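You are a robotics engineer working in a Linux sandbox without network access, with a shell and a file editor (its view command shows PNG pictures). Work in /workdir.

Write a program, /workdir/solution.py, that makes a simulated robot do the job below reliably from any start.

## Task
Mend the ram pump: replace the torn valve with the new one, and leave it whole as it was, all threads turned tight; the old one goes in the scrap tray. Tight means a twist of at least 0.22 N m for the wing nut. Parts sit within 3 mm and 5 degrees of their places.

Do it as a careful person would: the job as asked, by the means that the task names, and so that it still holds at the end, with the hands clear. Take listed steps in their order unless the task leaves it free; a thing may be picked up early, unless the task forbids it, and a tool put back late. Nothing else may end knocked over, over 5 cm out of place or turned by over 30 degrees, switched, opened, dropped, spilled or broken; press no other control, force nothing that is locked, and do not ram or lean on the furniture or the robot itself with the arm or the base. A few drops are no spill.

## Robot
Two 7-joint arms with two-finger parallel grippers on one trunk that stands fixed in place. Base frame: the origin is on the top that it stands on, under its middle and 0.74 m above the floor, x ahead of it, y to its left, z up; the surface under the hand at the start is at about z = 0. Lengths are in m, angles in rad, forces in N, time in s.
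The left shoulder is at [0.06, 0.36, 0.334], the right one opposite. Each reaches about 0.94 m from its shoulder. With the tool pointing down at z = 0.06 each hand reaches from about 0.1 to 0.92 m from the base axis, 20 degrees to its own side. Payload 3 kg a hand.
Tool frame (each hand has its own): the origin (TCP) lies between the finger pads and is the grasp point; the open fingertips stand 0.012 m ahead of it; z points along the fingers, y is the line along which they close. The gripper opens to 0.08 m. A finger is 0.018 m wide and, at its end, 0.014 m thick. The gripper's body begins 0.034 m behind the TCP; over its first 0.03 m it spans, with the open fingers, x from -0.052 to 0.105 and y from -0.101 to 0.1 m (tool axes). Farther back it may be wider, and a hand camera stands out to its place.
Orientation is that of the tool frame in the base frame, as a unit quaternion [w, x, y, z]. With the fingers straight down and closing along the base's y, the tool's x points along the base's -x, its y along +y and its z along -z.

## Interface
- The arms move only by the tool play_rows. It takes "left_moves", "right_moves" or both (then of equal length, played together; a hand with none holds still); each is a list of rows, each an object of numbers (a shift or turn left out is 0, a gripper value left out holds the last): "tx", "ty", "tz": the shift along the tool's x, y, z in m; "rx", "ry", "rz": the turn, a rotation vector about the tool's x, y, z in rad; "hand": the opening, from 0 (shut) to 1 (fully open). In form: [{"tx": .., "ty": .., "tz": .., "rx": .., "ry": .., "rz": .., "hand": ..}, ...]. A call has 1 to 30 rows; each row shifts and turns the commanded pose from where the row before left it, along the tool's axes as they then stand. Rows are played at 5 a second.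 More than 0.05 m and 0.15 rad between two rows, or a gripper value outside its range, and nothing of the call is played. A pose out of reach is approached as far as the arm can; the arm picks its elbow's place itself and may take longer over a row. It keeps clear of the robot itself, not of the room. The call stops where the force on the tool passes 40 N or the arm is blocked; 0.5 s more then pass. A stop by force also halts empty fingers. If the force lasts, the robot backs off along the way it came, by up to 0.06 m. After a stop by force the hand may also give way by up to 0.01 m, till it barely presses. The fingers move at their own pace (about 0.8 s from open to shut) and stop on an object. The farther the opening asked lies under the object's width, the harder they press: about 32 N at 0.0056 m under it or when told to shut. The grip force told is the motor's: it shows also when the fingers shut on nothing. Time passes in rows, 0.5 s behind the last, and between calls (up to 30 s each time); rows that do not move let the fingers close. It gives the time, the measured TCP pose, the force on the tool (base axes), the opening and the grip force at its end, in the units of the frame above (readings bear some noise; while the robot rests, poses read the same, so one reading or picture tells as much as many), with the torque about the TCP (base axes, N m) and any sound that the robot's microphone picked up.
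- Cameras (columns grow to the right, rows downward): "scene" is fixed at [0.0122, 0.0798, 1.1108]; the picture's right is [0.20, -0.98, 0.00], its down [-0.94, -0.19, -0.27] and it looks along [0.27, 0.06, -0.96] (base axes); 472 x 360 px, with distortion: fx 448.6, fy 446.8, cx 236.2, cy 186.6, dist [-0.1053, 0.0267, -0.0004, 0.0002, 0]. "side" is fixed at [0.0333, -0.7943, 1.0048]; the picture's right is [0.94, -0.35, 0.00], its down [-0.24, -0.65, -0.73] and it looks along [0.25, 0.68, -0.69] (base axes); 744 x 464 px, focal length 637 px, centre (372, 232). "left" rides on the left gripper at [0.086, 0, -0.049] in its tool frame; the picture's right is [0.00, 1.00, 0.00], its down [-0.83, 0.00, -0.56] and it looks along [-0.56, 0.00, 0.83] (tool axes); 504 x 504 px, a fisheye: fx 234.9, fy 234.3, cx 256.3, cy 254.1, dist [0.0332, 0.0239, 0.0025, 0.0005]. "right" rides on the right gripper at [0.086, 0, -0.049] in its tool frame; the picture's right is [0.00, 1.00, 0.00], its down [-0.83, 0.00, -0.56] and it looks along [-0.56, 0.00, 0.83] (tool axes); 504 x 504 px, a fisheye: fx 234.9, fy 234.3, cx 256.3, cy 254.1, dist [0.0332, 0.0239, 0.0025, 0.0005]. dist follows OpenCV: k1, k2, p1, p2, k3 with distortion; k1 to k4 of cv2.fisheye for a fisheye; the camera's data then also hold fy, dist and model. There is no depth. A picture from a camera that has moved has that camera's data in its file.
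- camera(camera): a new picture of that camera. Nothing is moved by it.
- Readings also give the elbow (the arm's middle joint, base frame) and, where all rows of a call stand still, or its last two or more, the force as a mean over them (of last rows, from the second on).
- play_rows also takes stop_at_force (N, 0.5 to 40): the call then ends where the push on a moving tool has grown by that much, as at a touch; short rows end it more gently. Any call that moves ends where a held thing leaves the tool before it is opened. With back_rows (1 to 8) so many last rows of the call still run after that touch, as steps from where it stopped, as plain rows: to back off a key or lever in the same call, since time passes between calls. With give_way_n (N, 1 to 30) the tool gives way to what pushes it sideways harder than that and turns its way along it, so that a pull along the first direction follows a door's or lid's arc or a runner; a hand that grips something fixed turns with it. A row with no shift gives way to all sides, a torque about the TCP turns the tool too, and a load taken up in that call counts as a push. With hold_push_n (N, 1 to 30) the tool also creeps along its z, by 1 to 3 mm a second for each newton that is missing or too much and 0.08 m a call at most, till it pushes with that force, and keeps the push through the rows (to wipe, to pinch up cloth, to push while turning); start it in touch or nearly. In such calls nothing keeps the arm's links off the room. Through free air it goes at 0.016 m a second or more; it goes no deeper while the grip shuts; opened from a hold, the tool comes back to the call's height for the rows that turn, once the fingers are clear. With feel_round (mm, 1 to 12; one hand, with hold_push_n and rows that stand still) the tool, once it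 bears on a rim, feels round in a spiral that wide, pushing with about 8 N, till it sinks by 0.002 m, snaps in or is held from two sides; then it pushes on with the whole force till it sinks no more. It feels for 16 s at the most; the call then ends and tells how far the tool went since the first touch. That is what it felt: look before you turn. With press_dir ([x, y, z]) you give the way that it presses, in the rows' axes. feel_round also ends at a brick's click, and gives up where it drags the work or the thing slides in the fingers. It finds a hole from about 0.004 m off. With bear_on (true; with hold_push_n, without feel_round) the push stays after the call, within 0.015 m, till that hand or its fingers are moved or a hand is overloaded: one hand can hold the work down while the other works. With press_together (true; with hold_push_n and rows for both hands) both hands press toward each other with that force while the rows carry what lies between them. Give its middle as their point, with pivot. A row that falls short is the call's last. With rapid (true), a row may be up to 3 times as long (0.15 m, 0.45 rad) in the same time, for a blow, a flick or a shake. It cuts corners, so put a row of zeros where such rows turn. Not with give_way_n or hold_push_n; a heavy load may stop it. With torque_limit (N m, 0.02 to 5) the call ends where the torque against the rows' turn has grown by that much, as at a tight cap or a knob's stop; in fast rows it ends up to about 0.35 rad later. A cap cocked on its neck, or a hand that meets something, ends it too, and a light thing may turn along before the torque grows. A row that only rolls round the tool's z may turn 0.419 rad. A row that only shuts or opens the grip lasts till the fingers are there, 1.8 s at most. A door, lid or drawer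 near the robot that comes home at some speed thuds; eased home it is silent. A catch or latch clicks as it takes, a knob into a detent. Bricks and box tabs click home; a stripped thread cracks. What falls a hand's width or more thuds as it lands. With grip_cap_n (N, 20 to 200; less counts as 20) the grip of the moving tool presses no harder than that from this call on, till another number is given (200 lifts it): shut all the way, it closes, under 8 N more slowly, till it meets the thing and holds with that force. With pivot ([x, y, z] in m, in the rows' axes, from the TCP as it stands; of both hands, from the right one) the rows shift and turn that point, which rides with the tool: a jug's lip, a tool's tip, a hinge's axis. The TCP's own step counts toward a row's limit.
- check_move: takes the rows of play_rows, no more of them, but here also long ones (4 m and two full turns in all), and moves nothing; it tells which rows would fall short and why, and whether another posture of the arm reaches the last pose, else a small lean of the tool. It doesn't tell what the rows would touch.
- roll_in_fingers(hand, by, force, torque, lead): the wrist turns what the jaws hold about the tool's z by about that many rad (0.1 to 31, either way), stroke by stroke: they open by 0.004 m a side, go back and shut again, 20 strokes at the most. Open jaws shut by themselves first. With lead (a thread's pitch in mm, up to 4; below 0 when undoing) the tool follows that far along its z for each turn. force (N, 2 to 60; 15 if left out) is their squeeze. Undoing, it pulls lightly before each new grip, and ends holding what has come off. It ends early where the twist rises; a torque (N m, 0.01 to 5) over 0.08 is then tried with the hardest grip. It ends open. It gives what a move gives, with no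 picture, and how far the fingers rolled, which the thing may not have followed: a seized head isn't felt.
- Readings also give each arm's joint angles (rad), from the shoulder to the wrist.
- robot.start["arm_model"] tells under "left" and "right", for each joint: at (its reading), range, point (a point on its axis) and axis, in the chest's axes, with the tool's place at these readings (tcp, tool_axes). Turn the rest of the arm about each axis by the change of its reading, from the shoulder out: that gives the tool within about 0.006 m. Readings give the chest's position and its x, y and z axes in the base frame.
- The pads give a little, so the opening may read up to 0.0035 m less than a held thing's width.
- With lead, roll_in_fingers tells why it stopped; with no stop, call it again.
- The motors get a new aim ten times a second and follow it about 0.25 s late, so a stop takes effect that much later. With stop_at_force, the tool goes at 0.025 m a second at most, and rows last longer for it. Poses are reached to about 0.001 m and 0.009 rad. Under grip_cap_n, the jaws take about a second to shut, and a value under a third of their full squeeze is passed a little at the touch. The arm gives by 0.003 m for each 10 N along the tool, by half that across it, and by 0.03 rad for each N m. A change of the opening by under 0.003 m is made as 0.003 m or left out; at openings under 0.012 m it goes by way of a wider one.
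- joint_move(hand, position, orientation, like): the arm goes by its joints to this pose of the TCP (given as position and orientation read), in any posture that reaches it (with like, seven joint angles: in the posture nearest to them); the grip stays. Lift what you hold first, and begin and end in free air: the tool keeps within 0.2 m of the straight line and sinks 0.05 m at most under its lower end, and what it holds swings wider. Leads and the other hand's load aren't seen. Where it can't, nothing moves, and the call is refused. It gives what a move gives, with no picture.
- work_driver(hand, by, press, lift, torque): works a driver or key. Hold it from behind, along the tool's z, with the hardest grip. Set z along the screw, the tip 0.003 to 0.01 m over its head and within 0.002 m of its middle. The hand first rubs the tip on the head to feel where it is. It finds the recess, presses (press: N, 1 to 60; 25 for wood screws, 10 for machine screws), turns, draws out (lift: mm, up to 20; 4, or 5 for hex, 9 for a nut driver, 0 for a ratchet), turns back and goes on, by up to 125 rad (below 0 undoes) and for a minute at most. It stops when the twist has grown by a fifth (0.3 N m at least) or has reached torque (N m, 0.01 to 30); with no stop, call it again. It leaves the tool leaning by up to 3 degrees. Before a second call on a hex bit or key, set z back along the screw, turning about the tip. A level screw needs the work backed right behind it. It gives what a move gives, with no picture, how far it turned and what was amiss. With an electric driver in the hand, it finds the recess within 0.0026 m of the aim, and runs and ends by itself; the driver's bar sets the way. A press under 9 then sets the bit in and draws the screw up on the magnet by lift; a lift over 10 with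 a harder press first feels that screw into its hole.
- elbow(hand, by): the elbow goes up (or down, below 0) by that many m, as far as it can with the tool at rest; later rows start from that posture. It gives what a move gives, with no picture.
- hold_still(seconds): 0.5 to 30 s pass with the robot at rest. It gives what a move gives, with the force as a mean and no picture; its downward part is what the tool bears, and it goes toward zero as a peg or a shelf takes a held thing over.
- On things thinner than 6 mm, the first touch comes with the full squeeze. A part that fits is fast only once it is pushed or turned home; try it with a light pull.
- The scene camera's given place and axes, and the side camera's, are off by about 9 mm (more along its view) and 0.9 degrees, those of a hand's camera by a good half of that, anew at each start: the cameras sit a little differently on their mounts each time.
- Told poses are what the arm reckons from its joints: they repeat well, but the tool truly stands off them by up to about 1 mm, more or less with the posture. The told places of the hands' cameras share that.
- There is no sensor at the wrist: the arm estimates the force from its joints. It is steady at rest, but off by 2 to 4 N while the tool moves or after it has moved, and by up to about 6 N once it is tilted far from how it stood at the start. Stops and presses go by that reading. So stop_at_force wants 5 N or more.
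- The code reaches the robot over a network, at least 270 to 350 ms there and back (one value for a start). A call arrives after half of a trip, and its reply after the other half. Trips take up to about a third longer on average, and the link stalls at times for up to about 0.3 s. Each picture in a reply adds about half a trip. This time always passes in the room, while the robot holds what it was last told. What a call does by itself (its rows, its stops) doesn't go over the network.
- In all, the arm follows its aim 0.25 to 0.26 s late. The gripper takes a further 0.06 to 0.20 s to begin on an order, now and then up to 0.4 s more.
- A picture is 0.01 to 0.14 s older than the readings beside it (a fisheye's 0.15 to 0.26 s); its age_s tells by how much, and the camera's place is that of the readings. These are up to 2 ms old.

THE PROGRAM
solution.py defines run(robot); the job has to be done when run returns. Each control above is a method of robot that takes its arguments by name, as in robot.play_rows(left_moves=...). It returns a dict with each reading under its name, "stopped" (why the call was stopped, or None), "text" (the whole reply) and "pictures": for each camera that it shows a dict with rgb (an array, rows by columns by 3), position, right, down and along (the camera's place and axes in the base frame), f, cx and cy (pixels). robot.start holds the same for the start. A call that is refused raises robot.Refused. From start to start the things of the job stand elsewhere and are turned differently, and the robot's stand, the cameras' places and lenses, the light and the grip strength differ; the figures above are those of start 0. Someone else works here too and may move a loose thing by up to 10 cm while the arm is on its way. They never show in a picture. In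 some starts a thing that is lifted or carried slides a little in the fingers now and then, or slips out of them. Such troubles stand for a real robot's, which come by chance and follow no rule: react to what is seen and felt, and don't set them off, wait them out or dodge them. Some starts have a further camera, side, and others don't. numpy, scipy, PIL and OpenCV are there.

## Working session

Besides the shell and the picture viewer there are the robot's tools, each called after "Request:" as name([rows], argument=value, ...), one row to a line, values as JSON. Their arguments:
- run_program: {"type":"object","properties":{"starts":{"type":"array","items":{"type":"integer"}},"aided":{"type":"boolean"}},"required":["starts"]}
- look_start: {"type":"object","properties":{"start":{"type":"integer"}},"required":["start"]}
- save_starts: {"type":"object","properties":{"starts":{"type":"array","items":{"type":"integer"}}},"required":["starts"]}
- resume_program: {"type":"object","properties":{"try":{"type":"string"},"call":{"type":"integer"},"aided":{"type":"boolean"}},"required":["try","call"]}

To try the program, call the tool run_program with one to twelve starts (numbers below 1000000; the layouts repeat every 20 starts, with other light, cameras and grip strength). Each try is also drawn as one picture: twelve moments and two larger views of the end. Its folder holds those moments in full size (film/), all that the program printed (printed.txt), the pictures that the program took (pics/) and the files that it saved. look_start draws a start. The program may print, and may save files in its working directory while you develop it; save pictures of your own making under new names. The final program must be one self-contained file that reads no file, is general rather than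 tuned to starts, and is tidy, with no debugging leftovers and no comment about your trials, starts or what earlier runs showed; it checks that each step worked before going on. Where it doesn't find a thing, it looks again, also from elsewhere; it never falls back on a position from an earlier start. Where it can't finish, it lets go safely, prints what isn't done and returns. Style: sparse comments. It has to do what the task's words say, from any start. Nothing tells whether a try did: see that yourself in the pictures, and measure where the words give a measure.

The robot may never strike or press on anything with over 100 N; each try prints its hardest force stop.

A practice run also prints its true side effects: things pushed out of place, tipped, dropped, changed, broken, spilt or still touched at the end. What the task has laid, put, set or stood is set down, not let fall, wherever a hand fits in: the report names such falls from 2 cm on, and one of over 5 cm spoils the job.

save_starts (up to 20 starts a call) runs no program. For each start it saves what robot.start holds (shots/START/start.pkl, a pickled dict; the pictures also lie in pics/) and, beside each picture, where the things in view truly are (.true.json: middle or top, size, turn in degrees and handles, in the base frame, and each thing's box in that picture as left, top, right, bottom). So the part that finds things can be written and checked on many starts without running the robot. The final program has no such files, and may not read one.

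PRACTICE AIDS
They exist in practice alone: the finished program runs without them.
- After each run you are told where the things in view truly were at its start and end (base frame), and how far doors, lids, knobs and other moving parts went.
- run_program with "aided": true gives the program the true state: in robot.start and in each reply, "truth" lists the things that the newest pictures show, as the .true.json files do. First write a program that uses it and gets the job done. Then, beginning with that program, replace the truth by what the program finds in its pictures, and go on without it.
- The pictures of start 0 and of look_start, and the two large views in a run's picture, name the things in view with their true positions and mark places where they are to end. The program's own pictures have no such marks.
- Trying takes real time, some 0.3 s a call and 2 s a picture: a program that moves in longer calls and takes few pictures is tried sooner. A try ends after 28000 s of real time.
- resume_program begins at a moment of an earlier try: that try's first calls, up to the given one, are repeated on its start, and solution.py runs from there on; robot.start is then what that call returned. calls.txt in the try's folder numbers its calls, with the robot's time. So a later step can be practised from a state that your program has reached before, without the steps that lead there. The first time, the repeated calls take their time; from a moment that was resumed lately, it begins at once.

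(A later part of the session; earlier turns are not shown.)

Request:
run_program(starts=[172,173,174,175,176,177,178,179,181,186,187,191], aided=true)

```text
start 172: the program ran to its end; ended at 1499 s after 1051 calls; force stops 0; side effects: none; picture: runs/045_start172/film.png
truly, at the start (base frame, m): new valve middle [0.363, -0.119, 0.011], turned -154.0 degrees; air dome middle [0.32, 0.07, 0.132], turned -90.0 degrees; yoke bar middle [0.32, 0.07, 0.187], turned -90.0 degrees; wing nut middle [0.32, 0.125, 0.202], turned -90.0 degrees; wing nut middle [0.32, 0.015, 0.202], turned -90.0 degrees; ram scrap top [0.176, 0.053, 0.004], turned 3.0 degrees; leaflet middle [0.5, 0.339, 0.133], turned -86.0 degrees
truly, at the end (base frame, m): new valve middle [0.319, 0.07, 0.081], turned -71.0 degrees; air dome middle [0.32, 0.07, 0.132], turned -90.0 degrees; yoke bar middle [0.321, 0.071, 0.187], turned -90.0 degrees; wing nut middle [0.32, 0.125, 0.202], turned -119.0 degrees; wing nut middle [0.32, 0.015, 0.202], turned -117.0 degrees; torn valve middle [0.177, 0.052, 0.015], turned 5.0 degrees; ram scrap top [0.176, 0.053, 0.004], turned 3.0 degrees; scrap tray middle [0.176, 0.053, 0.014], turned 3.0 degrees; tin oiler middle [0.45, -0.13, 0.088], turned -86.0 degrees; leaflet middle [0.5, 0.339, 0.133], turned -86.0 degrees

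start 173: the program ran to its end; ended at 1891 s after 1321 calls; force stops 0; side effects: none; picture: runs/045_start173/film.png
truly, at the start (base frame, m): new valve middle [0.132, -0.074, 0.011], turned 72.0 degrees; air dome middle [0.27, 0.12, 0.132], turned -90.0 degrees; yoke bar middle [0.27, 0.12, 0.187], turned -90.0 degrees; wing nut middle [0.27, 0.175, 0.202], turned -90.0 degrees; wing nut middle [0.27, 0.065, 0.202], turned -90.0 degrees; ram scrap top [0.307, -0.225, 0.004], turned -97.0 degrees; tin oiler middle [0.4, -0.08, 0.088], turned -86.0 degrees
truly, at the end (base frame, m): new valve middle [0.27, 0.12, 0.081], turned 8.0 degrees; air dome middle [0.27, 0.12, 0.132], turned -133.0 degrees; yoke bar middle [0.271, 0.12, 0.187], turned -90.0 degrees; wing nut middle [0.27, 0.175, 0.203], turned 56.0 degrees; wing nut middle [0.27, 0.065, 0.202], turned 110.0 degrees; torn valve middle [0.307, -0.228, 0.015], turned -114.0 degrees; ram scrap top [0.307, -0.226, 0.004], turned -97.0 degrees; tin oiler middle [0.4, -0.08, 0.088], turned -86.0 degrees; scrap tray middle [0.307, -0.226, 0.014], turned -97.0 degrees; leaflet middle [0.482, 0.517, 0.133], turned -106.0 degrees

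start 174: the program ran to its end; ended at 1557 s after 1045 calls; force stops 0; side effects: none; picture: runs/045_start174/film.png
truly, at the start (base frame, m): new valve middle [0.338, -0.036, 0.011], turned -54.0 degrees; air dome middle [0.32, 0.17, 0.132], turned -90.0 degrees; yoke bar middle [0.32, 0.17, 0.187], turned -90.0 degrees; wing nut middle [0.32, 0.225, 0.202], turned -90.0 degrees; wing nut middle [0.32, 0.115, 0.202], turned -90.0 degrees; ram scrap top [0.422, -0.184, 0.004], turned -63.0 degrees; leaflet middle [0.536, 0.391, 0.133], turned -101.0 degrees
truly, at the end (base frame, m): new valve middle [0.32, 0.169, 0.081], turned 37.0 degrees; air dome middle [0.321, 0.17, 0.132], turned -91.0 degrees; yoke bar middle [0.321, 0.169, 0.187], turned -90.0 degrees; wing nut middle [0.32, 0.225, 0.202], turned 87.0 degrees; wing nut middle [0.32, 0.115, 0.202], turned -124.0 degrees; torn valve middle [0.423, -0.185, 0.015], turned -82.0 degrees; ram scrap top [0.422, -0.184, 0.004], turned -63.0 degrees; tin oiler middle [0.45, -0.03, 0.088], turned -86.0 degrees; leaflet middle [0.536, 0.391, 0.133], turned -101.0 degrees

start 175: the program ran to its end; ended at 1351 s after 964 calls; force stops 0; side effects: none; picture: runs/045_start175/film.png
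truly, at the start (base frame, m): new valve middle [0.308, -0.048, 0.011], turned 90.0 degrees; air dome middle [0.37, 0.17, 0.132], turned -90.0 degrees; yoke bar middle [0.37, 0.17, 0.187], turned -90.0 degrees; wing nut middle [0.37, 0.225, 0.202], turned -90.0 degrees; wing nut middle [0.37, 0.115, 0.202], turned -90.0 degrees; ram scrap top [0.446, -0.199, 0.004], turned -95.0 degrees; leaflet middle [0.582, 0.53, 0.133], turned -93.0 degrees; tin oiler middle [0.5, -0.03, 0.088], turned -86.0 degrees
truly, at the end (base frame, m): new valve middle [0.37, 0.17, 0.081], turned 55.0 degrees; air dome middle [0.37, 0.17, 0.132], turned -90.0 degrees; yoke bar middle [0.37, 0.17, 0.187], turned -90.0 degrees; wing nut middle [0.37, 0.225, 0.202], turned -105.0 degrees; wing nut middle [0.37, 0.115, 0.202], turned -131.0 degrees; torn valve middle [0.447, -0.2, 0.015], turned -100.0 degrees; ram scrap top [0.446, -0.199, 0.004], turned -95.0 degrees; tin oiler middle [0.5, -0.03, 0.088], turned -86.0 degrees

start 176: the program ran to its end; ended at 1442 s after 1015 calls; force stops 0; side effects: none; picture: runs/045_start176/film.png
truly, at the start (base frame, m): new valve middle [0.256, -0.068, 0.011], turned 100.0 degrees; air dome middle [0.37, 0.12, 0.132], turned -90.0 degrees; yoke bar middle [0.37, 0.12, 0.187], turned -90.0 degrees; wing nut middle [0.37, 0.175, 0.202], turned -90.0 degrees; wing nut middle [0.37, 0.065, 0.202], turned -90.0 degrees; ram scrap top [0.491, -0.227, 0.004], turned -80.0 degrees; leaflet middle [0.661, 0.5, 0.133], turned -98.0 degrees; tin oiler middle [0.5, -0.08, 0.088], turned -86.0 degrees
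truly, at the end (base frame, m): new valve middle [0.369, 0.12, 0.081], turned 69.0 degrees; air dome middle [0.37, 0.12, 0.132], turned -88.0 degrees; yoke bar middle [0.37, 0.121, 0.187], turned -90.0 degrees; wing nut middle [0.37, 0.175, 0.202], turned -129.0 degrees; wing nut middle [0.37, 0.065, 0.202], turned 73.0 degrees; torn valve middle [0.491, -0.228, 0.015], turned -99.0 degrees; ram scrap top [0.491, -0.227, 0.004], turned -80.0 degrees; tin oiler middle [0.5, -0.08, 0.088], turned -86.0 degrees

start 177: the program ran to its end; ended at 1438 s after 1005 calls; force stops 0; side effects: none; picture: runs/045_start177/film.png
truly, at the start (base frame, m): new valve middle [0.146, 0.092, 0.011], turned 77.0 degrees; air dome middle [0.32, 0.17, 0.132], turned -90.0 degrees; yoke bar middle [0.32, 0.17, 0.187], turned -90.0 degrees; wing nut middle [0.32, 0.225, 0.202], turned -90.0 degrees; wing nut middle [0.32, 0.115, 0.202], turned -90.0 degrees; ram scrap top [0.37, -0.208, 0.004], turned -75.0 degrees; leaflet middle [0.621, 0.415, 0.133], turned -91.0 degrees; tin oiler middle [0.45, -0.03, 0.088], turned -86.0 degrees
truly, at the end (base frame, m): new valve middle [0.32, 0.169, 0.081], turned 10.0 degrees; air dome middle [0.32, 0.17, 0.132], turned -91.0 degrees; yoke bar middle [0.32, 0.17, 0.187], turned -90.0 degrees; wing nut middle [0.32, 0.225, 0.202], turned -108.0 degrees; wing nut middle [0.32, 0.115, 0.202], turned -123.0 degrees; torn valve middle [0.371, -0.207, 0.015], turned -84.0 degrees; ram scrap top [0.37, -0.208, 0.004], turned -75.0 degrees; tin oiler middle [0.45, -0.03, 0.088], turned -86.0 degrees; leaflet middle [0.621, 0.415, 0.133], turned -91.0 degrees

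start 178: the program ran to its end; ended at 2215 s after 1876 calls; force stops 0; side effects: none; picture: runs/045_start178/film.png
truly, at the start (base frame, m): new valve middle [0.164, 0.152, 0.011], turned 171.0 degrees; air dome middle [0.32, 0.17, 0.132], turned -90.0 degrees; yoke bar middle [0.32, 0.17, 0.187], turned -90.0 degrees; wing nut middle [0.32, 0.225, 0.202], turned -90.0 degrees; wing nut middle [0.32, 0.115, 0.202], turned -90.0 degrees; ram scrap top [0.303, -0.187, 0.004], turned -83.0 degrees; leaflet middle [0.554, 0.346, 0.133], turned -70.0 degrees; tin oiler middle [0.45, -0.03, 0.088], turned -86.0 degrees
truly, at the end (base frame, m): new valve middle [0.163, 0.115, 0.011], turned 171.0 degrees; air dome middle [0.231, 0.125, 0.062], turned -79.0 degrees; yoke bar middle [0.616, -0.209, 0.005], turned -120.0 degrees; wing nut middle [0.314, -0.06, 0.011], turned 150.0 degrees; wing nut middle [0.406, -0.3, 0.011], turned 150.0 degrees; torn valve middle [0.306, -0.212, 0.015], turned -99.0 degrees; ram scrap top [0.305, -0.209, 0.004], turned -83.0 degrees; tin oiler middle [0.45, -0.03, 0.088], turned -86.0 degrees

start 179: the program ran to its end; ended at 1489 s after 1015 calls; force stops 0; side effects: none; picture: runs/045_start179/film.png
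truly, at the start (base frame, m): new valve middle [0.21, 0.112, 0.011], turned -129.0 degrees; air dome middle [0.32, 0.12, 0.132], turned -90.0 degrees; yoke bar middle [0.32, 0.12, 0.187], turned -90.0 degrees; wing nut middle [0.32, 0.175, 0.202], turned -90.0 degrees; wing nut middle [0.32, 0.065, 0.202], turned -90.0 degrees; ram scrap top [0.288, -0.176, 0.004], turned -61.0 degrees; leaflet middle [0.573, 0.35, 0.133], turned -80.0 degrees; tin oiler middle [0.45, -0.08, 0.088], turned -86.0 degrees
truly, at the end (base frame, m): new valve middle [0.32, 0.121, 0.081], turned -87.0 degrees; air dome middle [0.32, 0.12, 0.132], turned -90.0 degrees; yoke bar middle [0.32, 0.12, 0.187], turned -90.0 degrees; wing nut middle [0.32, 0.175, 0.202], turned -110.0 degrees; wing nut middle [0.32, 0.065, 0.202], turned -111.0 degrees; torn valve middle [0.289, -0.177, 0.015], turned -85.0 degrees; ram scrap top [0.288, -0.176, 0.004], turned -61.0 degrees; tin oiler middle [0.45, -0.08, 0.088], turned -86.0 degrees; leaflet middle [0.573, 0.35, 0.133], turned -80.0 degrees; scrap tray middle [0.288, -0.176, 0.014], turned -61.0 degrees

start 181: the program ran to its end; ended at 1353 s after 939 calls; force stops 0; side effects: none; picture: runs/045_start181/film.png
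truly, at the start (base frame, m): new valve middle [0.264, -0.103, 0.011], turned 59.0 degrees; air dome middle [0.37, 0.07, 0.132], turned -90.0 degrees; yoke bar middle [0.37, 0.07, 0.187], turned -90.0 degrees; wing nut middle [0.37, 0.125, 0.202], turned -90.0 degrees; wing nut middle [0.37, 0.015, 0.202], turned -90.0 degrees; ram scrap top [0.405, -0.276, 0.004], turned -103.0 degrees; leaflet middle [0.611, 0.37, 0.133], turned -105.0 degrees; tin oiler middle [0.5, -0.13, 0.088], turned -86.0 degrees; scrap tray middle [0.405, -0.276, 0.014], turned -103.0 degrees
truly, at the end (base frame, m): new valve middle [0.369, 0.07, 0.081], turned -50.0 degrees; air dome middle [0.371, 0.07, 0.132], turned -89.0 degrees; yoke bar middle [0.37, 0.071, 0.187], turned -90.0 degrees; wing nut middle [0.37, 0.125, 0.202], turned -100.0 degrees; wing nut middle [0.37, 0.015, 0.202], turned -143.0 degrees; torn valve middle [0.406, -0.278, 0.015], turned -114.0 degrees; ram scrap top [0.405, -0.276, 0.004], turned -103.0 degrees; tin oiler middle [0.5, -0.13, 0.088], turned -86.0 degrees; leaflet middle [0.611, 0.37, 0.133], turned -105.0 degrees; scrap tray middle [0.405, -0.276, 0.014], turned -103.0 degrees

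start 186: the program ran to its end; ended at 1556 s after 1059 calls; force stops 0; side effects: none; picture: runs/045_start186/film.png
truly, at the start (base frame, m): new valve middle [0.285, -0.195, 0.011], turned -20.0 degrees; air dome middle [0.37, 0.12, 0.132], turned -90.0 degrees; yoke bar middle [0.37, 0.12, 0.187], turned -90.0 degrees; wing nut middle [0.37, 0.175, 0.202], turned -90.0 degrees; wing nut middle [0.37, 0.065, 0.202], turned -90.0 degrees; ram scrap top [0.431, -0.223, 0.004], turned -118.0 degrees; tin oiler middle [0.5, -0.08, 0.088], turned -86.0 degrees; scrap tray middle [0.431, -0.223, 0.014], turned -118.0 degrees; leaflet middle [0.641, 0.446, 0.133], turned -100.0 degrees
truly, at the end (base frame, m): new valve middle [0.37, 0.119, 0.081], turned -40.0 degrees; air dome middle [0.37, 0.12, 0.132], turned -110.0 degrees; yoke bar middle [0.37, 0.12, 0.187], turned -90.0 degrees; wing nut middle [0.37, 0.175, 0.202], turned -136.0 degrees; wing nut middle [0.37, 0.065, 0.203], turned -96.0 degrees; torn valve middle [0.43, -0.225, 0.015], turned -40.0 degrees; ram scrap top [0.431, -0.223, 0.004], turned -118.0 degrees; tin oiler middle [0.5, -0.08, 0.088], turned -86.0 degrees; scrap tray middle [0.431, -0.223, 0.014], turned -118.0 degrees

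start 187: the program ran to its end; ended at 1420 s after 959 calls; force stops 0; side effects: none; picture: runs/045_start187/film.png
truly, at the start (base frame, m): new valve middle [0.2, -0.044, 0.011], turned 165.0 degrees; air dome middle [0.27, 0.22, 0.132], turned -90.0 degrees; yoke bar middle [0.27, 0.22, 0.187], turned -90.0 degrees; wing nut middle [0.27, 0.275, 0.202], turned -90.0 degrees; wing nut middle [0.27, 0.165, 0.202], turned -90.0 degrees; ram scrap top [0.354, -0.147, 0.004], turned -68.0 degrees; tin oiler middle [0.4, 0.02, 0.088], turned -86.0 degrees; leaflet middle [0.49, 0.451, 0.133], turned -104.0 degrees
truly, at the end (base frame, m): new valve middle [0.271, 0.22, 0.081], turned 117.0 degrees; air dome middle [0.27, 0.22, 0.132], turned -91.0 degrees; yoke bar middle [0.27, 0.22, 0.187], turned -90.0 degrees; wing nut middle [0.27, 0.275, 0.202], turned -101.0 degrees; wing nut middle [0.27, 0.165, 0.202], turned -105.0 degrees; torn valve middle [0.354, -0.145, 0.015], turned -85.0 degrees; ram scrap top [0.354, -0.147, 0.004], turned -68.0 degrees; tin oiler middle [0.4, 0.02, 0.088], turned -86.0 degrees; leaflet middle [0.49, 0.451, 0.133], turned -104.0 degrees

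start 191: the program ran to its end; ended at 1479 s after 1063 calls; force stops 0; side effects: none; picture: runs/045_start191/film.png
truly, at the start (base frame, m): new valve middle [0.474, 0.162, 0.011], turned 88.0 degrees; air dome middle [0.37, 0.17, 0.132], turned -90.0 degrees; yoke bar middle [0.37, 0.17, 0.187], turned -90.0 degrees; wing nut middle [0.37, 0.225, 0.202], turned -90.0 degrees; wing nut middle [0.37, 0.115, 0.202], turned -90.0 degrees; ram scrap top [0.118, 0.106, 0.004], turned 74.0 degrees; leaflet middle [0.597, 0.481, 0.133], turned -96.0 degrees; tin oiler middle [0.5, -0.03, 0.088], turned -86.0 degrees
truly, at the end (base frame, m): new valve middle [0.37, 0.17, 0.081], turned -50.0 degrees; air dome middle [0.371, 0.169, 0.132], turned -91.0 degrees; yoke bar middle [0.37, 0.17, 0.187], turned -90.0 degrees; wing nut middle [0.37, 0.225, 0.202], turned -112.0 degrees; wing nut middle [0.37, 0.115, 0.202], turned -121.0 degrees; torn valve middle [0.119, 0.105, 0.015], turned 26.0 degrees; ram scrap top [0.118, 0.106, 0.004], turned 74.0 degrees; tin oiler middle [0.5, -0.03, 0.088], turned -86.0 degrees; scrap tray middle [0.118, 0.106, 0.014], turned 74.0 degrees; leaflet middle [0.597, 0.481, 0.133], turned -96.0 degrees
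```

```bash
cd /workdir; cat sm.py; python3 sm.py 045 2>&1 | cut -c1-220 | head -90; ls runs/045_start178 | head -30; cat src/z_dev.py
```

```text
import sys,glob,re
run=sys.argv[1]; pat=sys.argv[2] if len(sys.argv)>2 else r'!!|INJECTED|END|STOPPED|Error|hunt .*(astray|perched|seated)'
for d in sorted(glob.glob(f'runs/{run}_start*'),key=lambda d:int(d.split('start')[1])):
    L=open(d+'/log.txt').read().split('\n'); print('==',d.split('_')[1],open(d+'/printed.txt').read().strip().split('\n')[-1][:100])
    for l in L:
        if re.search(pat,l) and 'injected' not in l and not (re.search(r'hunt (\(|None)',l) and int(l.split()[0])<75 and len(sys.argv)<3):
            l=re.sub(r'stopped in row \d+ \(right hand\): |; the commanded pose is now the measured one|a move was stopped: |\(the readings are from.*?\|','',l); print(re.sub(' +',' ',l)[:170])
== start172 
 490 714 !! UNWIND [ 42 -56 12 228 6 141 52] None
1035 1479 !! UNWIND [ 42 -56 12 228 6 141 51] None
1051 1498 END cpu 43
== start173 
 376 544 !! TROUBLE in park : the held thing left the tool | q0.80 tool (305.2 -138.2 171.1 y-107 t179.6) w 0.0 [ 38 -37 41 292 28 58 -74]
 411 601 !! UNWIND [ 41 -56 12 228 6 141 51] None
 498 719 hunt (307.7 169.6 0.6 y90 t6.8) astray TRUE-est [ -1.3 -296.6 18.5] tilt 164/7
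 571 836 hunt (306.1 -127.9 18.1 y53 t15.1) astray TRUE-est [ 0.7 -0.4 1. ] tilt 164/15
 574 844 !! UNWIND [ 41 -56 12 228 6 141 51] None
 649 960 !! UNWIND [ 41 -56 12 228 6 141 51] None
 761 1114 !! TROUBLE in lower_home : the held thing left the tool | q0.63 tool (410.7 147.1 149.2 y-116 t179.6) w 0.0 [ 19 62 82 193 -60 85 23]
 779 1137 hunt (442.9 162.8 -0.7 y0 t0.0) astray TRUE-est [ 1.1 -0.8 0.7] tilt 0/0
 831 1207 !! TROUBLE in pick_up : the fingers met something at the yoke | q0.43 tool (449.4 -374.6 22.3 y-90 t179.7) w 0.05 [ -27 35 13 268 -45 11 -126]
 849 1228 hunt (478.3 -320.8 -0.7 y91 t0.0) astray 
 852 1239 !! UNWIND [ 41 -56 12 228 6 141 51] None
1219 1763 !! TROUBLE in screw : the held thing left the tool | q0.67 tool (269.0 175.9 206.0 y-88 t179.8) w 0.0157 [ 74 26 46 210 -16 80 -28]
1237 1785 hunt (269.0 175.2 192.3 y61 t0.5) seated TRUE-est [ 0.9 -0.2 0.2] tilt 0/0
1321 1891 END cpu 87
== start174 
1045 1556 END cpu 41
== start175 
 964 1350 END cpu 39
== start176 
1015 1441 END cpu 41
== start177 
1005 1437 END cpu 40
== start178 
 214 324 !! UNWIND [ 42 -56 12 228 6 141 51] None
 402 604 !! TROUBLE in park : the held thing left the tool | q0.68 tool (209.6 119.9 187.7 y-115 t179.3) w 0.0101 [ 91 9 36 238 -6 66 18]
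 420 626 hunt (220.4 132.4 -0.1 y2 t0.0) astray TRUE-est [-0.4 0.6 0.1] tilt 0/0
 790 859 !! UNWIND [ 42 -56 12 228 6 141 51] None
 861 967 !! UNWIND [ 41 -56 12 228 7 141 51] None
 899 1022 !! UNWIND [ 42 -56 12 228 6 141 51] None
 949 1088 hunt (164.0 149.7 -0.1 y-0 t0.0) astray TRUE-est [0. 0.3 0.2] tilt 0/0
1158 1201 !! UNWIND [ 42 -56 12 228 6 141 51] None
1163 1208 !! MOVED new valve [164. 150. 11.] [163. 132. 11.]
1224 1296 hunt (163.5 132.1 -0.1 y-0 t0.0) astray TRUE-est [-0.5 -0.1 0.2] tilt 0/0
1227 1306 !! UNWIND [ 41 -56 12 228 7 141 51] None
1305 1362 !! TROUBLE in drag : the arm fell short of its way | q0.81 tool (167.5 72.5 18.0 y-150 t156.2) w 0.0 [ 222 70 -90 251 -108 -21 208]
1310 1372 !! UNWIND [ 42 -56 12 228 7 141 51] None
1314 1378 !! MOVED new valve [163. 132. 11.] [163. 124. 11.]
1377 1467 hunt (163.6 124.2 -0.1 y0 t0.0) astray TRUE-est [-0.6 -0.2 0.2] tilt 0/0
1380 1477 !! UNWIND [ 41 -56 12 228 6 141 51] None
1428 1525 !! UNWIND [ 42 -56 12 228 6 141 51] None
1432 1531 !! MOVED new valve [163. 124. 11.] [163. 115. 11.]
1494 1618 hunt (163.0 114.8 -0.1 y-0 t0.0) astray TRUE-est [0. 0.2 0.2] tilt 0/0
1497 1628 !! UNWIND [ 41 -56 12 228 7 141 51] None
1502 1645 !! TROUBLE in drag : the arm fell short of its way | q0.71 tool (192.4 64.4 123.4 y31 t135.0) w 0.0 [ -7 68 109 286 -6 -57 -300]
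1507 1656 !! UNWIND [ 42 -56 12 229 6 141 51] None
1524 1678 hunt (163.1 114.9 -0.1 y-0 t0.0) astray TRUE-est [-0.1 0.1 0.2] tilt 0/0
1538 1704 !! MOVED scrap tray [ 303. -187. 14.] [ 304. -192. 14.]
1553 1726 !! UNWIND [ 41 -56 12 228 6 141 51] None
1604 1792 hunt (163.0 114.9 -0.1 y-0 t0.0) astray TRUE-est [0. 0.1 0.2] tilt 0/0
1618 1820 !! MOVED scrap tray [ 304. -192. 14.] [ 305. -200. 14.]
1633 1842 !! UNWIND [ 42 -56 12 228 7 141 51] None
1684 1908 hunt (163.0 115.0 -0.1 y-1 t0.0) astray TRUE-est [ 0. -0. 0.2] tilt 0/0
1742 1998 hunt (162.9 115.0 -0.1 y-1 t0.0) astray TRUE-est [0.1 0. 0.2] tilt 0/0
1747 2013 !! TROUBLE in drag : the arm fell short of its way | q0.79 tool (158.7 111.4 126.9 y26 t136.5) w 0.0 [ 23 58 97 276 -4 -57 -267]
1765 2035 hunt (163.0 114.8 -0.1 y-0 t0.0) astray TRUE-est [0. 0.2 0.2] tilt 0/0
1770 2049 !! TROUBLE in drag : the arm fell short of its way | q0.77 tool (158.2 110.9 127.2 y26 t136.8) w 0.0 [ 20 61 102 276 3 -56 -275]
1775 2061 !! UNWIND [ 41 -56 12 229 6 141 51] None
1792 2083 hunt (162.9 114.8 -0.1 y0 t0.0) astray TRUE-est [0.1 0.2 0.2] tilt 0/0
1806 2111 !! MOVED scrap tray [ 305. -203. 14.] [ 305. -209. 14.]
1850 2173 hunt (162.9 114.9 -0.1 y-0 t0.0) astray TRUE-est [0.1 0.1 0.2] tilt 0/0
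1855 2187 !! TROUBLE in drag : the arm fell short of its way | q0.77 tool (158.9 110.8 127.0 y26 t136.4) w 0.0 [ 24 58 96 276 -5 -57 -266]
1873 2210 hunt (162.9 114.9 -0.1 y0 t0.0) astray TRUE-est [0.1 0.1 0.2] tilt 0/0
1876 2215 END cpu 131
== start179 
 387 589 !! UNWIND [ 41 -56 12 228 7 141 51] None
 999 1468 !! UNWIND [ 42 -56 12 228 6 141 51] None
1015 1488 END cpu 41
== start181 
 939 1353 END cpu 39
== start186 
 464 692 !! TROUBLE in pick_up : the arm fell short of its way | q0.82 tool (284.4 -194.5 109.3 y-105 t179.5) w 0.0362 [ 147 -41 -114 303 -92 47 -6]
 482 715 hunt (284.7 -194.5 -0.1 y-0 t0.0) astray TRUE-est [ 0.3 -0.5 0.2] tilt 0/0
 486 726 !! UNWIND [ 43 -56 11 228 5 142 52] None
 527 789 !! UNWIND [ 42 -56 12 228 6 141 51] None
 534 799 !! TROUBLE in confirm : the air dome is not where it should be | q0.02 tool (179.5 59.8 192.3 y-60 t179.9) w 0.08 [ 94 -10 34 259 6 64 -84]
 583 872 hunt (262.4 105.4 -0.1 y-3 t0.0) astray TRUE-est [-0.4 -0.4 0.1] tilt 0/0
1059 1556 END cpu 50
== start187 
 57 93 !! UNWIND [ 42 -56 12 228 6 141 51] None
 959 1419 END cpu 38
== start191 
 503 721 !! UNWIND [ 42 -56 11 228 6 141 52] None
1063 1478 END cpu 43
calls.txt
film
film.png
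log.txt
pics
printed.txt
rec.bin
solution.py
state_1155.pkl
state_1224.pkl
state_1307.pkl
state_1377.pkl
state_1425.pkl
state_1494.pkl
state_1504.pkl
state_1524.pkl
state_1533.pkl
state_1604.pkl
state_1613.pkl
state_1684.pkl
state_1693.pkl
state_1742.pkl
state_1749.pkl
state_1765.pkl
state_1772.pkl
state_1792.pkl
state_1801.pkl
state_1850.pkl
state_1857.pkl
state_1873.pkl


# ======================= development harness (never shipped) =======================
import pickle as _pk, time as _tm, traceback as _tb, builtins as _bi, os as _os, json as _js
_f = open('log.txt', 'w'); _rec = open('rec.bin', 'wb'); _S = dict(n=0, depth=0, truth={}, clock=0, job=None, pics=0, step=0, q=0, trouble=0)
_CFG = _js.load(open('/workdir/cfg.json')) if _os.path.exists('/workdir/cfg.json') else {}
np.set_printoptions(precision=1, suppress=True, linewidth=250)
def _log(*a): _bi.print('%4d %4.0f' % (_S['n'], _S['clock']), ' ' * _S['depth'], *a, file=_f, flush=True)
def _p(T): return 'None' if T is None else '(%.1f %.1f %.1f y%.0f t%.1f)' % (*(T[:3, 3] * 1e3), heading(T) / DEG, tilt(T) / DEG)
def _h(T): return 'held(%.1f %.1f %.1f lean %.1f %.1f)' % (*(T[:3, 3] * 1e3), np.arctan2(T[0, 2], -T[2, 2]) / DEG, np.arcsin(T[1, 2]) / DEG)
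_NAMES = {'wing nut': 'wing nut', 'yoke': 'yoke bar', 'air dome': 'air dome', 'torn valve': 'torn', 'new valve': 'new valve', 'scrap tray': 'scrap tray'}
def _true(part, T):
    c = [t for t in _S.get('now') or [] if _NAMES[part.name] in t['name'] and 'centre' in t]
    if not c or T is None: return ''
    mid = apply(T, (0, 0, part.shape.points[:, 2].max() / 2)); t = min(c, key=lambda t: norm(mid - t['centre']))
    return 'TRUE-est %s tilt %s/%.0f' % ((np.array(t['centre']) - mid) * 1e3, t.get('tilt'), tilt(T) / DEG)
print = lambda *a: _log('PRINT', *a) if not str(a[0]).startswith('Trying') else None
def _tool_of(r):
    p = r['cam']; R = Rotation.from_matrix(np.array([p[k] for k in ('right', 'down', 'along')]).T @ MOUNT[:3, :3].T).as_matrix()
    return frame(p['position'] - R @ (r['lever'] if r.get('lever') is not None else MOUNT[:3, 3]), R)
class _Stop(Exception): pass
class _Proxy:
    def __init__(s, r): s.r = r; s.start = r.start; s.Refused = r.Refused
    def __getattr__(s, name):
        def call(**k):
            _S['n'] += 1; r = getattr(s.r, name)(**k); _S['clock'] = r.get('clock', _S['clock'])
            if name == 'camera':
                _S['now'] = r.get('truth'); p = dict(r['pictures'][k['camera']]); p.pop('rgb'); j = _S['job']
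                _pk.dump(dict(lever=np.linalg.lstsq(j.arm.levers[:, :6], j.arm.levers[:, 6], rcond=None)[0][:3] if len(j.arm.levers) > 3 else None, n=_S['n'], cam=p, truth=r.get('truth'), width=j.arm.width, mount=j.arm.mount.copy(), pump=j.pump, tray=j.tray.pose,
                              parts=[(q.name, q.pose, q.held, q.state) for q in j.parts], stack=[f.name for f in _tb.extract_stack()][-9:]), _rec); _rec.flush()
                for t in r.get('truth') or []:
                    if t['name'] in ('tin oiler', 'leaflet', 'scrap tray', 'new valve'):
                        c = np.array(t.get('centre', t.get('top'))); o = _S['truth'].get(t['name']); _S['truth'][t['name']] = c
                        if o is not None and norm(o - c) > 0.004 and (t['name'] != 'new valve' or j.fresh.held is None and j.fresh.last_hold is None): _log('!! MOVED', t['name'], o * 1e3, c * 1e3)
            elif name == 'joint_move': _log('!! UNWIND', (np.array(r['right_joint angles']) * 100).astype(int), r['stopped'])
            elif name == 'play_rows':
                extra = [l for l in r['text'].split('\n') if l and not l.startswith(('left', 'right', 'chest', 'clock', 'truth'))]
                o = {a: b for a, b in k.items() if 'moves' not in a}
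                extra = [e for e in extra if not e.startswith('stops so far')]
                if r['stopped'] or o or any('sound' in e or 'hear' in e or 'short' in e for e in extra):
                    _log('.', o, 'z%.1f' % (r['right_position'][2] * 1e3), 'F', r['right_force'], 'Mz', r['right_moment'][2], 'w', r['right_width'], ' | '.join(extra).replace('(right hand): the force on the tool changed by as much as was asked', 'TOUCH').split('; the commanded')[0][:200])
            return r
        return call
def _wrap(name, show=None, enter=False):
    f = getattr(Job, name, None)
    if f is None: return
    def g(self, *a, **k):
        part = a[0] if a and isinstance(a[0], Part) else None
        if enter: _log('>', name, part.name if part else ''); _S['depth'] += 1
        try: r = f(self, *a, **k)
        except Trouble as e:
            if not getattr(e, 'seen', 0):
                _log('!! TROUBLE in', name, ':', str(e)[:130], '| q%.2f tool' % _S['q'], _p(self.arm.pose), 'w', self.arm.width, (self.arm.read('joint angles') * 100).astype(int)); e.seen = 1; _S['trouble'] += 1
                if _S['trouble'] > _CFG.get('troubles', 6): raise _Stop()
            raise
        finally: _S['depth'] -= enter
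        if show and (name != 'choose' or r): _log(name, show(self, part, r))
        return r
    setattr(Job, name, g)
for _n in ('take_off', 'pick_up', 'fit', 'discard', 'recover', 'screw', 'tighten', 'drag'): _wrap(_n, None, True)
_wrap('park', lambda j, p, r: _p(p.pose), True)
_wrap('hunt', lambda j, p, r: '%s %s %s' % (_p(p.pose), p.state, _true(p, p.pose)), True)
_wrap('locate', lambda j, p, r: '%s q%.2f at %s %s' % (r is not None, _S['q'], _p(_S['T']), _true(p, _S['T'])))
_wrap('seen_on_pump', lambda j, p, r: '%s q%.2f' % (r, _S['q']))
_wrap('confirm', lambda j, p, r: '%s q%.2f %s' % (p.name, _S['q'], _true(p, p.pose)))
_wrap('find_pump', lambda j, p, r: '%s mount %s fingers %.2f' % (_p(j.pump), (j.arm.mount - MOUNT)[:3, 3] * 1e3, np.mean([_match([v], finger_lines(v.width), v.tool, None)[0] for v in r])))
_wrap('choose', lambda j, p, r: (r or '') and '%s open %.0f db %.1f' % (j.arm.split(r.pose) * np.r_[1e3, 1e3, 1e3, [1 / DEG] * 4], r.grip.opening * 1e3, r.drawback))
_wrap('check_hold', lambda j, p, r: '%s q%.2f alt %.2f %s %s w%.1f %s' % (_h(p.held), _S['m'], _S['q'], _h(inv(j.arm.pose) @ _S['T']), 'ok' if p.straight else 'CROOKED', j.arm.width * 1e3, _true(p, j.arm.pose @ p.held)))
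_wrap('close_on', lambda j, p, r: 'w%.1f g%.0f F%s' % (j.arm.width * 1e3, j.arm.read('grip_force'), j.arm.read('force')))
_wrap('see_nut', lambda j, p, r: 'h%.2f y%.1f q%.2f %s' % (r * 1e3, heading(p.pose) / DEG, _S['q'], _true(p, p.pose)))
_wrap('is_free', lambda j, p, r: '%s F%s' % (r, j.arm.read('force')))
_wrap('wrench', lambda j, p, r: '%s y%.1f h%.2f' % (r, heading(p.pose) / DEG, (p.pose - p.home)[2, 3] * 1e3))
_wrap('lower_home', lambda j, p, r: 'off home %s F%s' % (((j.arm.pose @ p.held)[:3, 3] - p.home[:3, 3]) * 1e3, j.arm.read('force')))
_search, _match = search, match
def search(*a, **k):
    m = _S.get('m'); r = _search(*a, **k); _S['T'], _S['q'] = r; _S['m'] = m; return r
def match(*a, **k):
    r = _match(*a, **k); _S['m'] = r[0]; return r
_init, _advance, _stock, _travel = Job.__init__, Job.advance, Job.take_stock, Job.travel
_KEYS = ('pose', 'home', 'held', 'last_hold', 'last_place', 'state', 'straight', 'mishaps')
def _new(self, robot):
    _init(self, robot); _S['job'] = self
    _S['rng'] = np.random.default_rng([_CFG.get('seed', 0), int(robot.start['pictures']['scene']['rgb'].sum())] if 'state' not in _CFG else _CFG.get('seed', 0))
def _adv(self):
    _S['step'] += 1
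    if _S['step'] > _CFG.get('last', 999): raise _Stop()
    _log('J', (self.arm.read('joint angles') * 100).astype(int))
    if self.stocked: _pk.dump(dict(pump=self.pump, fixed=self.fixed.astype(np.float16), table=self.table, mount=self.arm.mount, offsets=self.arm.offsets, levers=self.arm.levers, scrapped=self.scrapped, tight=self.tight,
                  parts=[{k: getattr(q, k) for k in _KEYS} | {'grip': q.grip and tuple(q.grip)} for q in self.parts + [self.tray]]), open('state_%d.pkl' % _S['n'], 'wb'))
    return _advance(self)
def _st(self):
    if 'state' not in _CFG: return _stock(self)
    self.stocked = True; d = _pk.load(open(_CFG['state'], 'rb')); _S['n'] = int(_CFG['state'].split('_')[-1][:-4])
    self.pump, self.fixed, self.table, self.arm.offsets, self.scrapped, self.tight = d['pump'], d['fixed'].astype(float).round(3), d['table'], d['offsets'], d['scrapped'], d['tight']; self.arm.mount[:] = d['mount']
    self.arm.levers = d.get('levers', np.vstack([np.eye(3, 7, 3), 99 * np.c_[np.eye(3, 6), MOUNT[:3, 3]]]))
    for q, s in zip(self.parts + [self.tray], d['parts']):
        for k in _KEYS: setattr(q, k, s[k])
        q.grip = s['grip'] and (q.grips[0] if s['grip'] == tuple(q.grips[0]) else Grip(*s['grip']))
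    import glob
    base = _CFG.get('base', _os.path.dirname(_CFG['state'])); f = open(base + '/rec.bin', 'rb'); self.first_views = []
    for name in sorted(p for p in glob.glob(base + '/pics/*_right.png') if '/000' not in p)[:4]:
        r = _pk.load(f); self.first_views.append(View(dict(r['cam'], rgb=cv2.imread(name)[..., ::-1].copy()), _tool_of(r), r['width'], self.arm.mount))
    if 'then' in _CFG: exec(open(_CFG['then']).read(), dict(globals(), self=self))
def _tv(self, goal, within=2 * MM):
    part = self.load
    if part and apart(self.arm.pose[:3, 3], goal[:3, 3]) > 0.12 and (self.off_pump(self.arm.pose[:3, 3]) == 0 or self.off_pump(goal[:3, 3]) == 0):
        key = (self.parts.index(part), self.scrapped)
        if key not in _S.setdefault('dropped', set()) and part.name in _CFG.get('which', part.name) and _S['rng'].random() < _CFG.get('drop', 0):
            poses = self.route(goal, self.room()) or [goal]; poses = self.arm.path(self.arm.pose, poses, 0.02)[1:]
            ok = [k for k, T in enumerate(poses) if _CFG.get('near', [0, 1])[0] <= apart(T[:3, 3], self.pump[:3, 3]) <= _CFG.get('near', [0, 1])[1]] or [len(poses) // 2]
            k = ok[_S['rng'].integers(len(ok))]; rows = self.arm.rows([self.arm.pose] + poses[:k + 3]); rows[max(k - 2, 0)]['hand'] = min(1, (self.arm.width + 0.012) / 0.08)
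            _S['dropped'].add(key); self.arm.must(rows); self.arm.grip(0); _S['trouble'] -= 1
            _log('INJECTED drop', part.name, _p(poses[k])); raise Trouble('injected')
        _S['dropped'].add(key)
    _travel(self, goal, within)
Job.__init__, Job.advance, Job.take_stock, Job.travel = _new, _adv, _st, _tv
_run = run
def run(robot):
    t0 = _tm.process_time()
    try: _run(_Proxy(robot))
    except _Stop: _log('STOPPED by harness')
    except Exception: _log(_tb.format_exc()); raise
    _log('END cpu %.0f' % (_tm.process_time() - t0))
```

View /workdir/runs/045_start178/film.png

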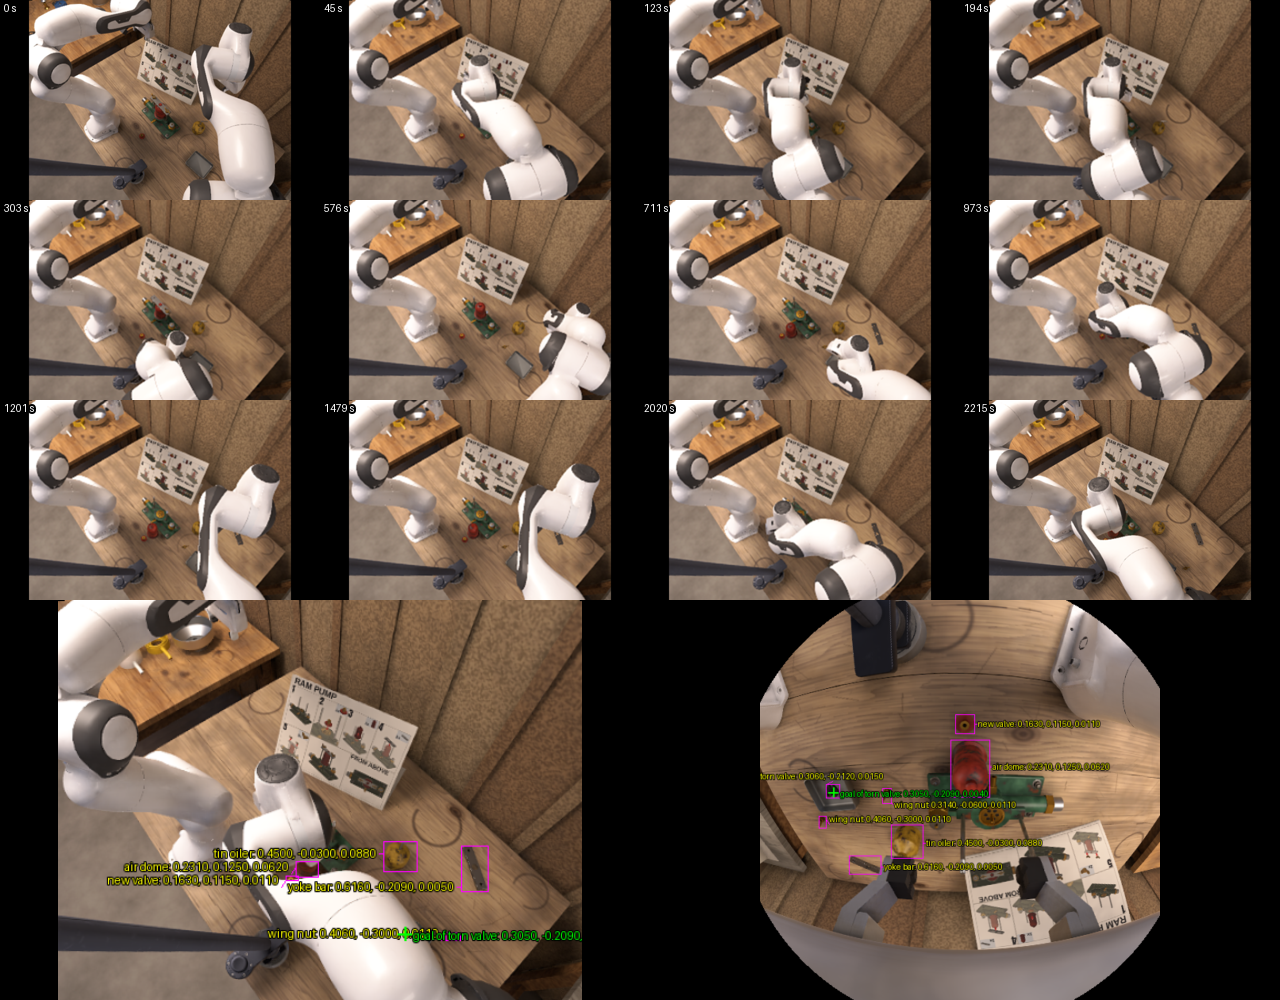

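```bash
cd /workdir && awk '$1>=385 && $1<=1320' runs/045_start178/log.txt | grep -v "see_nut\|close_on" | cut -c1-190 | head -90; echo ...; awk '$1>=1520 && $1<=1625' runs/045_start178/log.txt | cut -c1-200
```

```text
 390  590   . {'stop_at_force': 8} z163.1 F [-0.5, 0.4, 2.5] Mz 0.1 w 0.0798 
 398  598   check_hold held(0.9 -0.2 92.6 lean -0.2 0.1) q0.68 alt 0.68 held(0.7 -0.7 91.8 lean 0.5 0.3) ok w56.9 TRUE-est [ 0.3 -0.1 -0.7] tilt 0/0
 398  598  J [ 86  32  25 206 -12  75  23]
 398  598  > park air dome
 399  598   choose [179.6   0.5  92.5   0.1   0.1  -0.  120. ] open 80 db 0.9
 402  604   . {} z187.6 F [1.7, -0.7, 2.1] Mz 0.01 w 0.0101 stopped in row 8 (right hand): the held thing left the tool
 402  604   !! TROUBLE in park : a move was stopped: stopped in row 8 (right hand): the held thing left the tool; the commanded pose is now the measured one | q0.68 tool (209.6 119.9 187.7 y
 402  604  > recover 
 404  607  J [ 90   0  36 236  -1  76  14]
 404  607  > hunt air dome
 420  626   locate True q0.64 at (220.2 132.4 -0.1 y2 t0.1) TRUE-est [-0.4  0.6  0.1] tilt 0/0
 420  626  hunt (220.4 132.4 -0.1 y2 t0.0) astray TRUE-est [-0.4  0.6  0.1] tilt 0/0
 421  626  choose [220.4 132.4  92.4   0.    0.   -0.  120. ] open 80 db 0.0
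 421  626  J [  69   15   56  238  -13   63 -278]
 421  626  > take_off torn valve
 429  647   . {'stop_at_force': 8} z89.0 F [1.0, -0.5, 1.6] Mz 0.12 w 0.0364 
 437  656   check_hold held(0.0 0.0 19.2 lean 0.1 -0.1) q0.46 alt 0.46 held(-0.2 -0.0 19.2 lean 1.6 -0.1) ok w15.3 TRUE-est [-0.4 -0.4  0. ] tilt 0/0
 437  656  J [ 97  42  14 206 -10  65  22]
 437  656  > discard torn valve
 438  656   choose [ 308.2 -185.4   27.1  -10.6   10.6    0.    45. ] open 36 db 0.0
 443  666   confirm scrap tray q0.76 TRUE-est [-2.  -1.   0.1] tilt 0/0
 447  669   confirm scrap tray q0.76 TRUE-est [-2.2  1.6  0.1] tilt 0/0
 449  671   check_hold held(0.0 0.0 19.2 lean 0.2 -0.1) q0.43 alt 0.43 held(-0.0 0.0 18.9 lean 1.7 -0.1) ok w15.3 TRUE-est [-0.4  0.4 -0.5] tilt 15/15
 450  675   . {'stop_at_force': 6} z31.2 F [-0.4, 0.3, 1.0] Mz 0.1 w 0.0153 
 451  677   . {'stop_at_force': 6} z27.6 F [0.4, 0.3, 0.6] Mz 0.13 w 0.0153 stopped in row 7 TOUCH
 471  701   locate True q0.58 at (304.8 -189.8 4.1 y-1 t0.4) TRUE-est [0.2 0.9 0. ] tilt 0/0
 471  701  J [ 131  -28  -88  298  -58   40 -248]
 471  701  > pick_up new valve
 471  701   > drag new valve
 778  701    choose [167.5 152.   36.3   0.  -24.    0.    0. ] open 0 db -2.0
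 784  843    . {'stop_at_force': 6} z36.6 F [1.4, -1.3, 1.1] Mz 0.1 w 0.0 stopped in row 27 TOUCH
 785  848    . {'hold_push_n': 7, 'press_dir': [np.float64(0.4144603483018135), np.float64(0.004334262485017179), np.float64(0.9100570497799851)]} z16.1 F [0.5, -0.9, 2.7] Mz -0.03 w 0.0 
 787  852  J [220  46 -76 253 -44  25 193]
 787  852  > hunt new valve
 790  859   !! UNWIND [ 42 -56  12 228   6 141  51] None
 807  882   locate False q0.10 at (187.6 104.9 16.7 y45 t116.5) TRUE-est [-16.5  51.7  -0.8] tilt 0/116
 841  936   locate False q0.20 at (261.9 82.0 18.1 y-0 t118.9) TRUE-est [-88.4  67.8  -1.8] tilt 0/119
 858  957   locate False q0.23 at (366.9 92.4 27.4 y-1 t115.4) TRUE-est [-193.1   57.4  -11.7] tilt 0/115
 861  967   !! UNWIND [ 41 -56  12 228   7 141  51] None
 878  989   locate False q0.19 at (260.2 183.1 17.5 y15 t119.1) TRUE-est [-86.9 -31.   -1.2] tilt 0/119
 896 1012   locate False q0.15 at (324.8 -52.2 15.2 y30 t124.1) TRUE-est [-153.3  207.1    2. ] tilt 0/124
 899 1022   !! UNWIND [ 42 -56  12 228   6 141  51] None
 915 1043   locate False q0.15 at (23.2 -35.0 16.3 y-45 t117.1) TRUE-est [147.1 177.6  -0.3] tilt 0/117
 933 1066   locate False q0.30 at (324.1 161.1 92.7 y-180 t179.4) TRUE-est [-160.1  -10.9  -70.8] tilt 0/179
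 949 1088   locate True q0.81 at (164.0 149.7 0.0 y-0 t1.7) TRUE-est [0.2 0.5 0.1] tilt 0/2
 949 1088  hunt (164.0 149.7 -0.1 y-0 t0.0) astray TRUE-est [0.  0.3 0.2] tilt 0/0
 949 1088  J [ 137   20   -3  234    1   59 -289]
 949 1088  > pick_up new valve
 951 1088   > drag new valve
1146 1088    choose [167.2 150.5  36.3   6.2 -23.2   0.   15. ] open 0 db -2.0
1152 1184    . {'stop_at_force': 6} z35.4 F [0.6, 0.7, 2.4] Mz -0.06 w 0.0 stopped in row 29 TOUCH
1153 1189    . {'hold_push_n': 7, 'press_dir': [np.float64(0.4043620654309814), np.float64(0.002040030600459014), np.float64(0.9145967189507842)]} z17.5 F [-0.6, -0.9, 1.6] Mz 0.0 w 0.0 
1155 1193  J [229  49 -85 260 -40   7 167]
1155 1193  > hunt new valve
1158 1201   !! UNWIND [ 42 -56  12 228   6 141  51] None
1163 1208   !! MOVED new valve [164. 150.  11.] [163. 132.  11.]
1175 1223   locate False q0.10 at (164.3 104.9 16.5 y105 t121.7) TRUE-est [-3.6 36.1  0.2] tilt 0/122
1208 1276   locate False q0.19 at (262.0 78.2 17.5 y-0 t119.3) TRUE-est [-89.5  53.7  -1.2] tilt 0/119
1224 1296   locate True q0.81 at (163.5 132.1 -0.0 y-0 t0.4) TRUE-est [-0.4 -0.   0.1] tilt 0/0
1224 1296  hunt (163.5 132.1 -0.1 y-0 t0.0) astray TRUE-est [-0.5 -0.1  0.2] tilt 0/0
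1224 1296  J [  -2   83  137  229 -107   98 -217]
1227 1306  !! UNWIND [ 41 -56  12 228   7 141  51] None
1227 1306  > pick_up new valve
1227 1306   > drag new valve
1298 1306    choose [166.4 133.7  36.3  12.  -20.8   0.   30. ] open 0 db -2.0
1303 1355    . {'stop_at_force': 6} z35.6 F [-2.0, -1.8, 2.8] Mz -0.08 w 0.0 stopped in row 26 TOUCH
1304 1360    . {'hold_push_n': 7, 'press_dir': [np.float64(0.4072405795825421), np.float64(0.0005582914281254819), np.float64(0.9133207534332921)]} z16.3 F [1.7, -0.2, -1.1] Mz -0.01 w 0.0 
1305 1362    !! TROUBLE in drag : the arm fell short of its way | q0.81 tool (167.5 72.5 18.0 y-150 t156.2) w 0.0 [ 222   70  -90  251 -108  -21  208]
1305 1362  > recover 
1307 1364  J [ 222   70  -90  251 -108  -21  208]
1307 1364  > hunt new valve
1310 1372   !! UNWIND [ 42 -56  12 228   7 141  51] None
1314 1378   !! MOVED new valve [163. 132.  11.] [163. 124.  11.]
...
1524 1678   locate True q0.71 at (163.2 114.8 0.1 y-0 t1.3) TRUE-est [ 0.   0.1 -0. ] tilt 0/1
1524 1678  hunt (163.1 114.9 -0.1 y-0 t0.0) astray TRUE-est [-0.1  0.1  0.2] tilt 0/0
1524 1678  J [   9   45  117  239  -69   68 -238]
1524 1678  > pick_up new valve
1524 1678   > drag new valve
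1525 1678    choose [152.5 110.3  38.7  53.9   9.3  -0.  264.8] open 0 db -1.7
1530 1694    . {'stop_at_force': 6} z47.1 F [-1.0, 0.8, 1.1] Mz -0.01 w 0.0 the right forearm leant on something, up to 45 N | hardest press of base, trunk or arm so far: 44 N | stopped in row 23 (rig
1531 1695    . {'hold_push_n': 7, 'press_dir': [np.float64(-0.7868015429678121), np.float64(0.20878083134593545), np.float64(0.5808217424012038)]} z48.0 F [-0.9, -1.2, 0.7] Mz -0.06 w 0.0 the right fo
1533 1699  J [ -37  145  110  248 -275   42 -182]
1533 1699  > hunt new valve
1538 1704   !! MOVED scrap tray [ 303. -187.   14.] [ 304. -192.   14.]
1550 1719   locate False q0.04 at (148.7 26.0 17.7 y180 t117.4) TRUE-est [ 4.6 88.7 -1.7] tilt 0/117
1553 1726   !! UNWIND [ 41 -56  12 228   6 141  51] None
1586 1770   locate False q0.19 at (261.6 73.9 18.5 y0 t119.7) TRUE-est [-89.1  41.1  -2.1] tilt 0/120
1604 1792   locate True q0.77 at (163.0 114.9 -0.0 y-0 t0.9) TRUE-est [0.1 0.2 0.1] tilt 0/1
1604 1792  hunt (163.0 114.9 -0.1 y-0 t0.0) astray TRUE-est [0.  0.1 0.2] tilt 0/0
1604 1792  J [  43   25   85  242  -35   57 -262]
1604 1792  > pick_up new valve
1604 1792   > drag new valve
1605 1792    choose [152.4 110.3  38.7  53.9   9.3  -0.  264.8] open 0 db -1.7
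1610 1809    . {'stop_at_force': 6} z44.4 F [-1.6, -1.9, 2.4] Mz -0.15 w 0.0 the right forearm leant on something, up to 47 N | hardest press of base, trunk or arm so far: 46 N | stopped in row 24 (ri
1611 1811    . {'hold_push_n': 7, 'press_dir': [np.float64(-0.7914727821663262), np.float64(0.2117963780225231), np.float64(0.5733350934195776)]} z45.4 F [0.0, -1.1, 1.1] Mz -0.02 w 0.0 the right fore
1613 1815  J [ -37  146  110  248 -277   42 -181]
1613 1815  > hunt new valve
1618 1820   !! MOVED scrap tray [ 304. -192.   14.] [ 305. -200.   14.]
```

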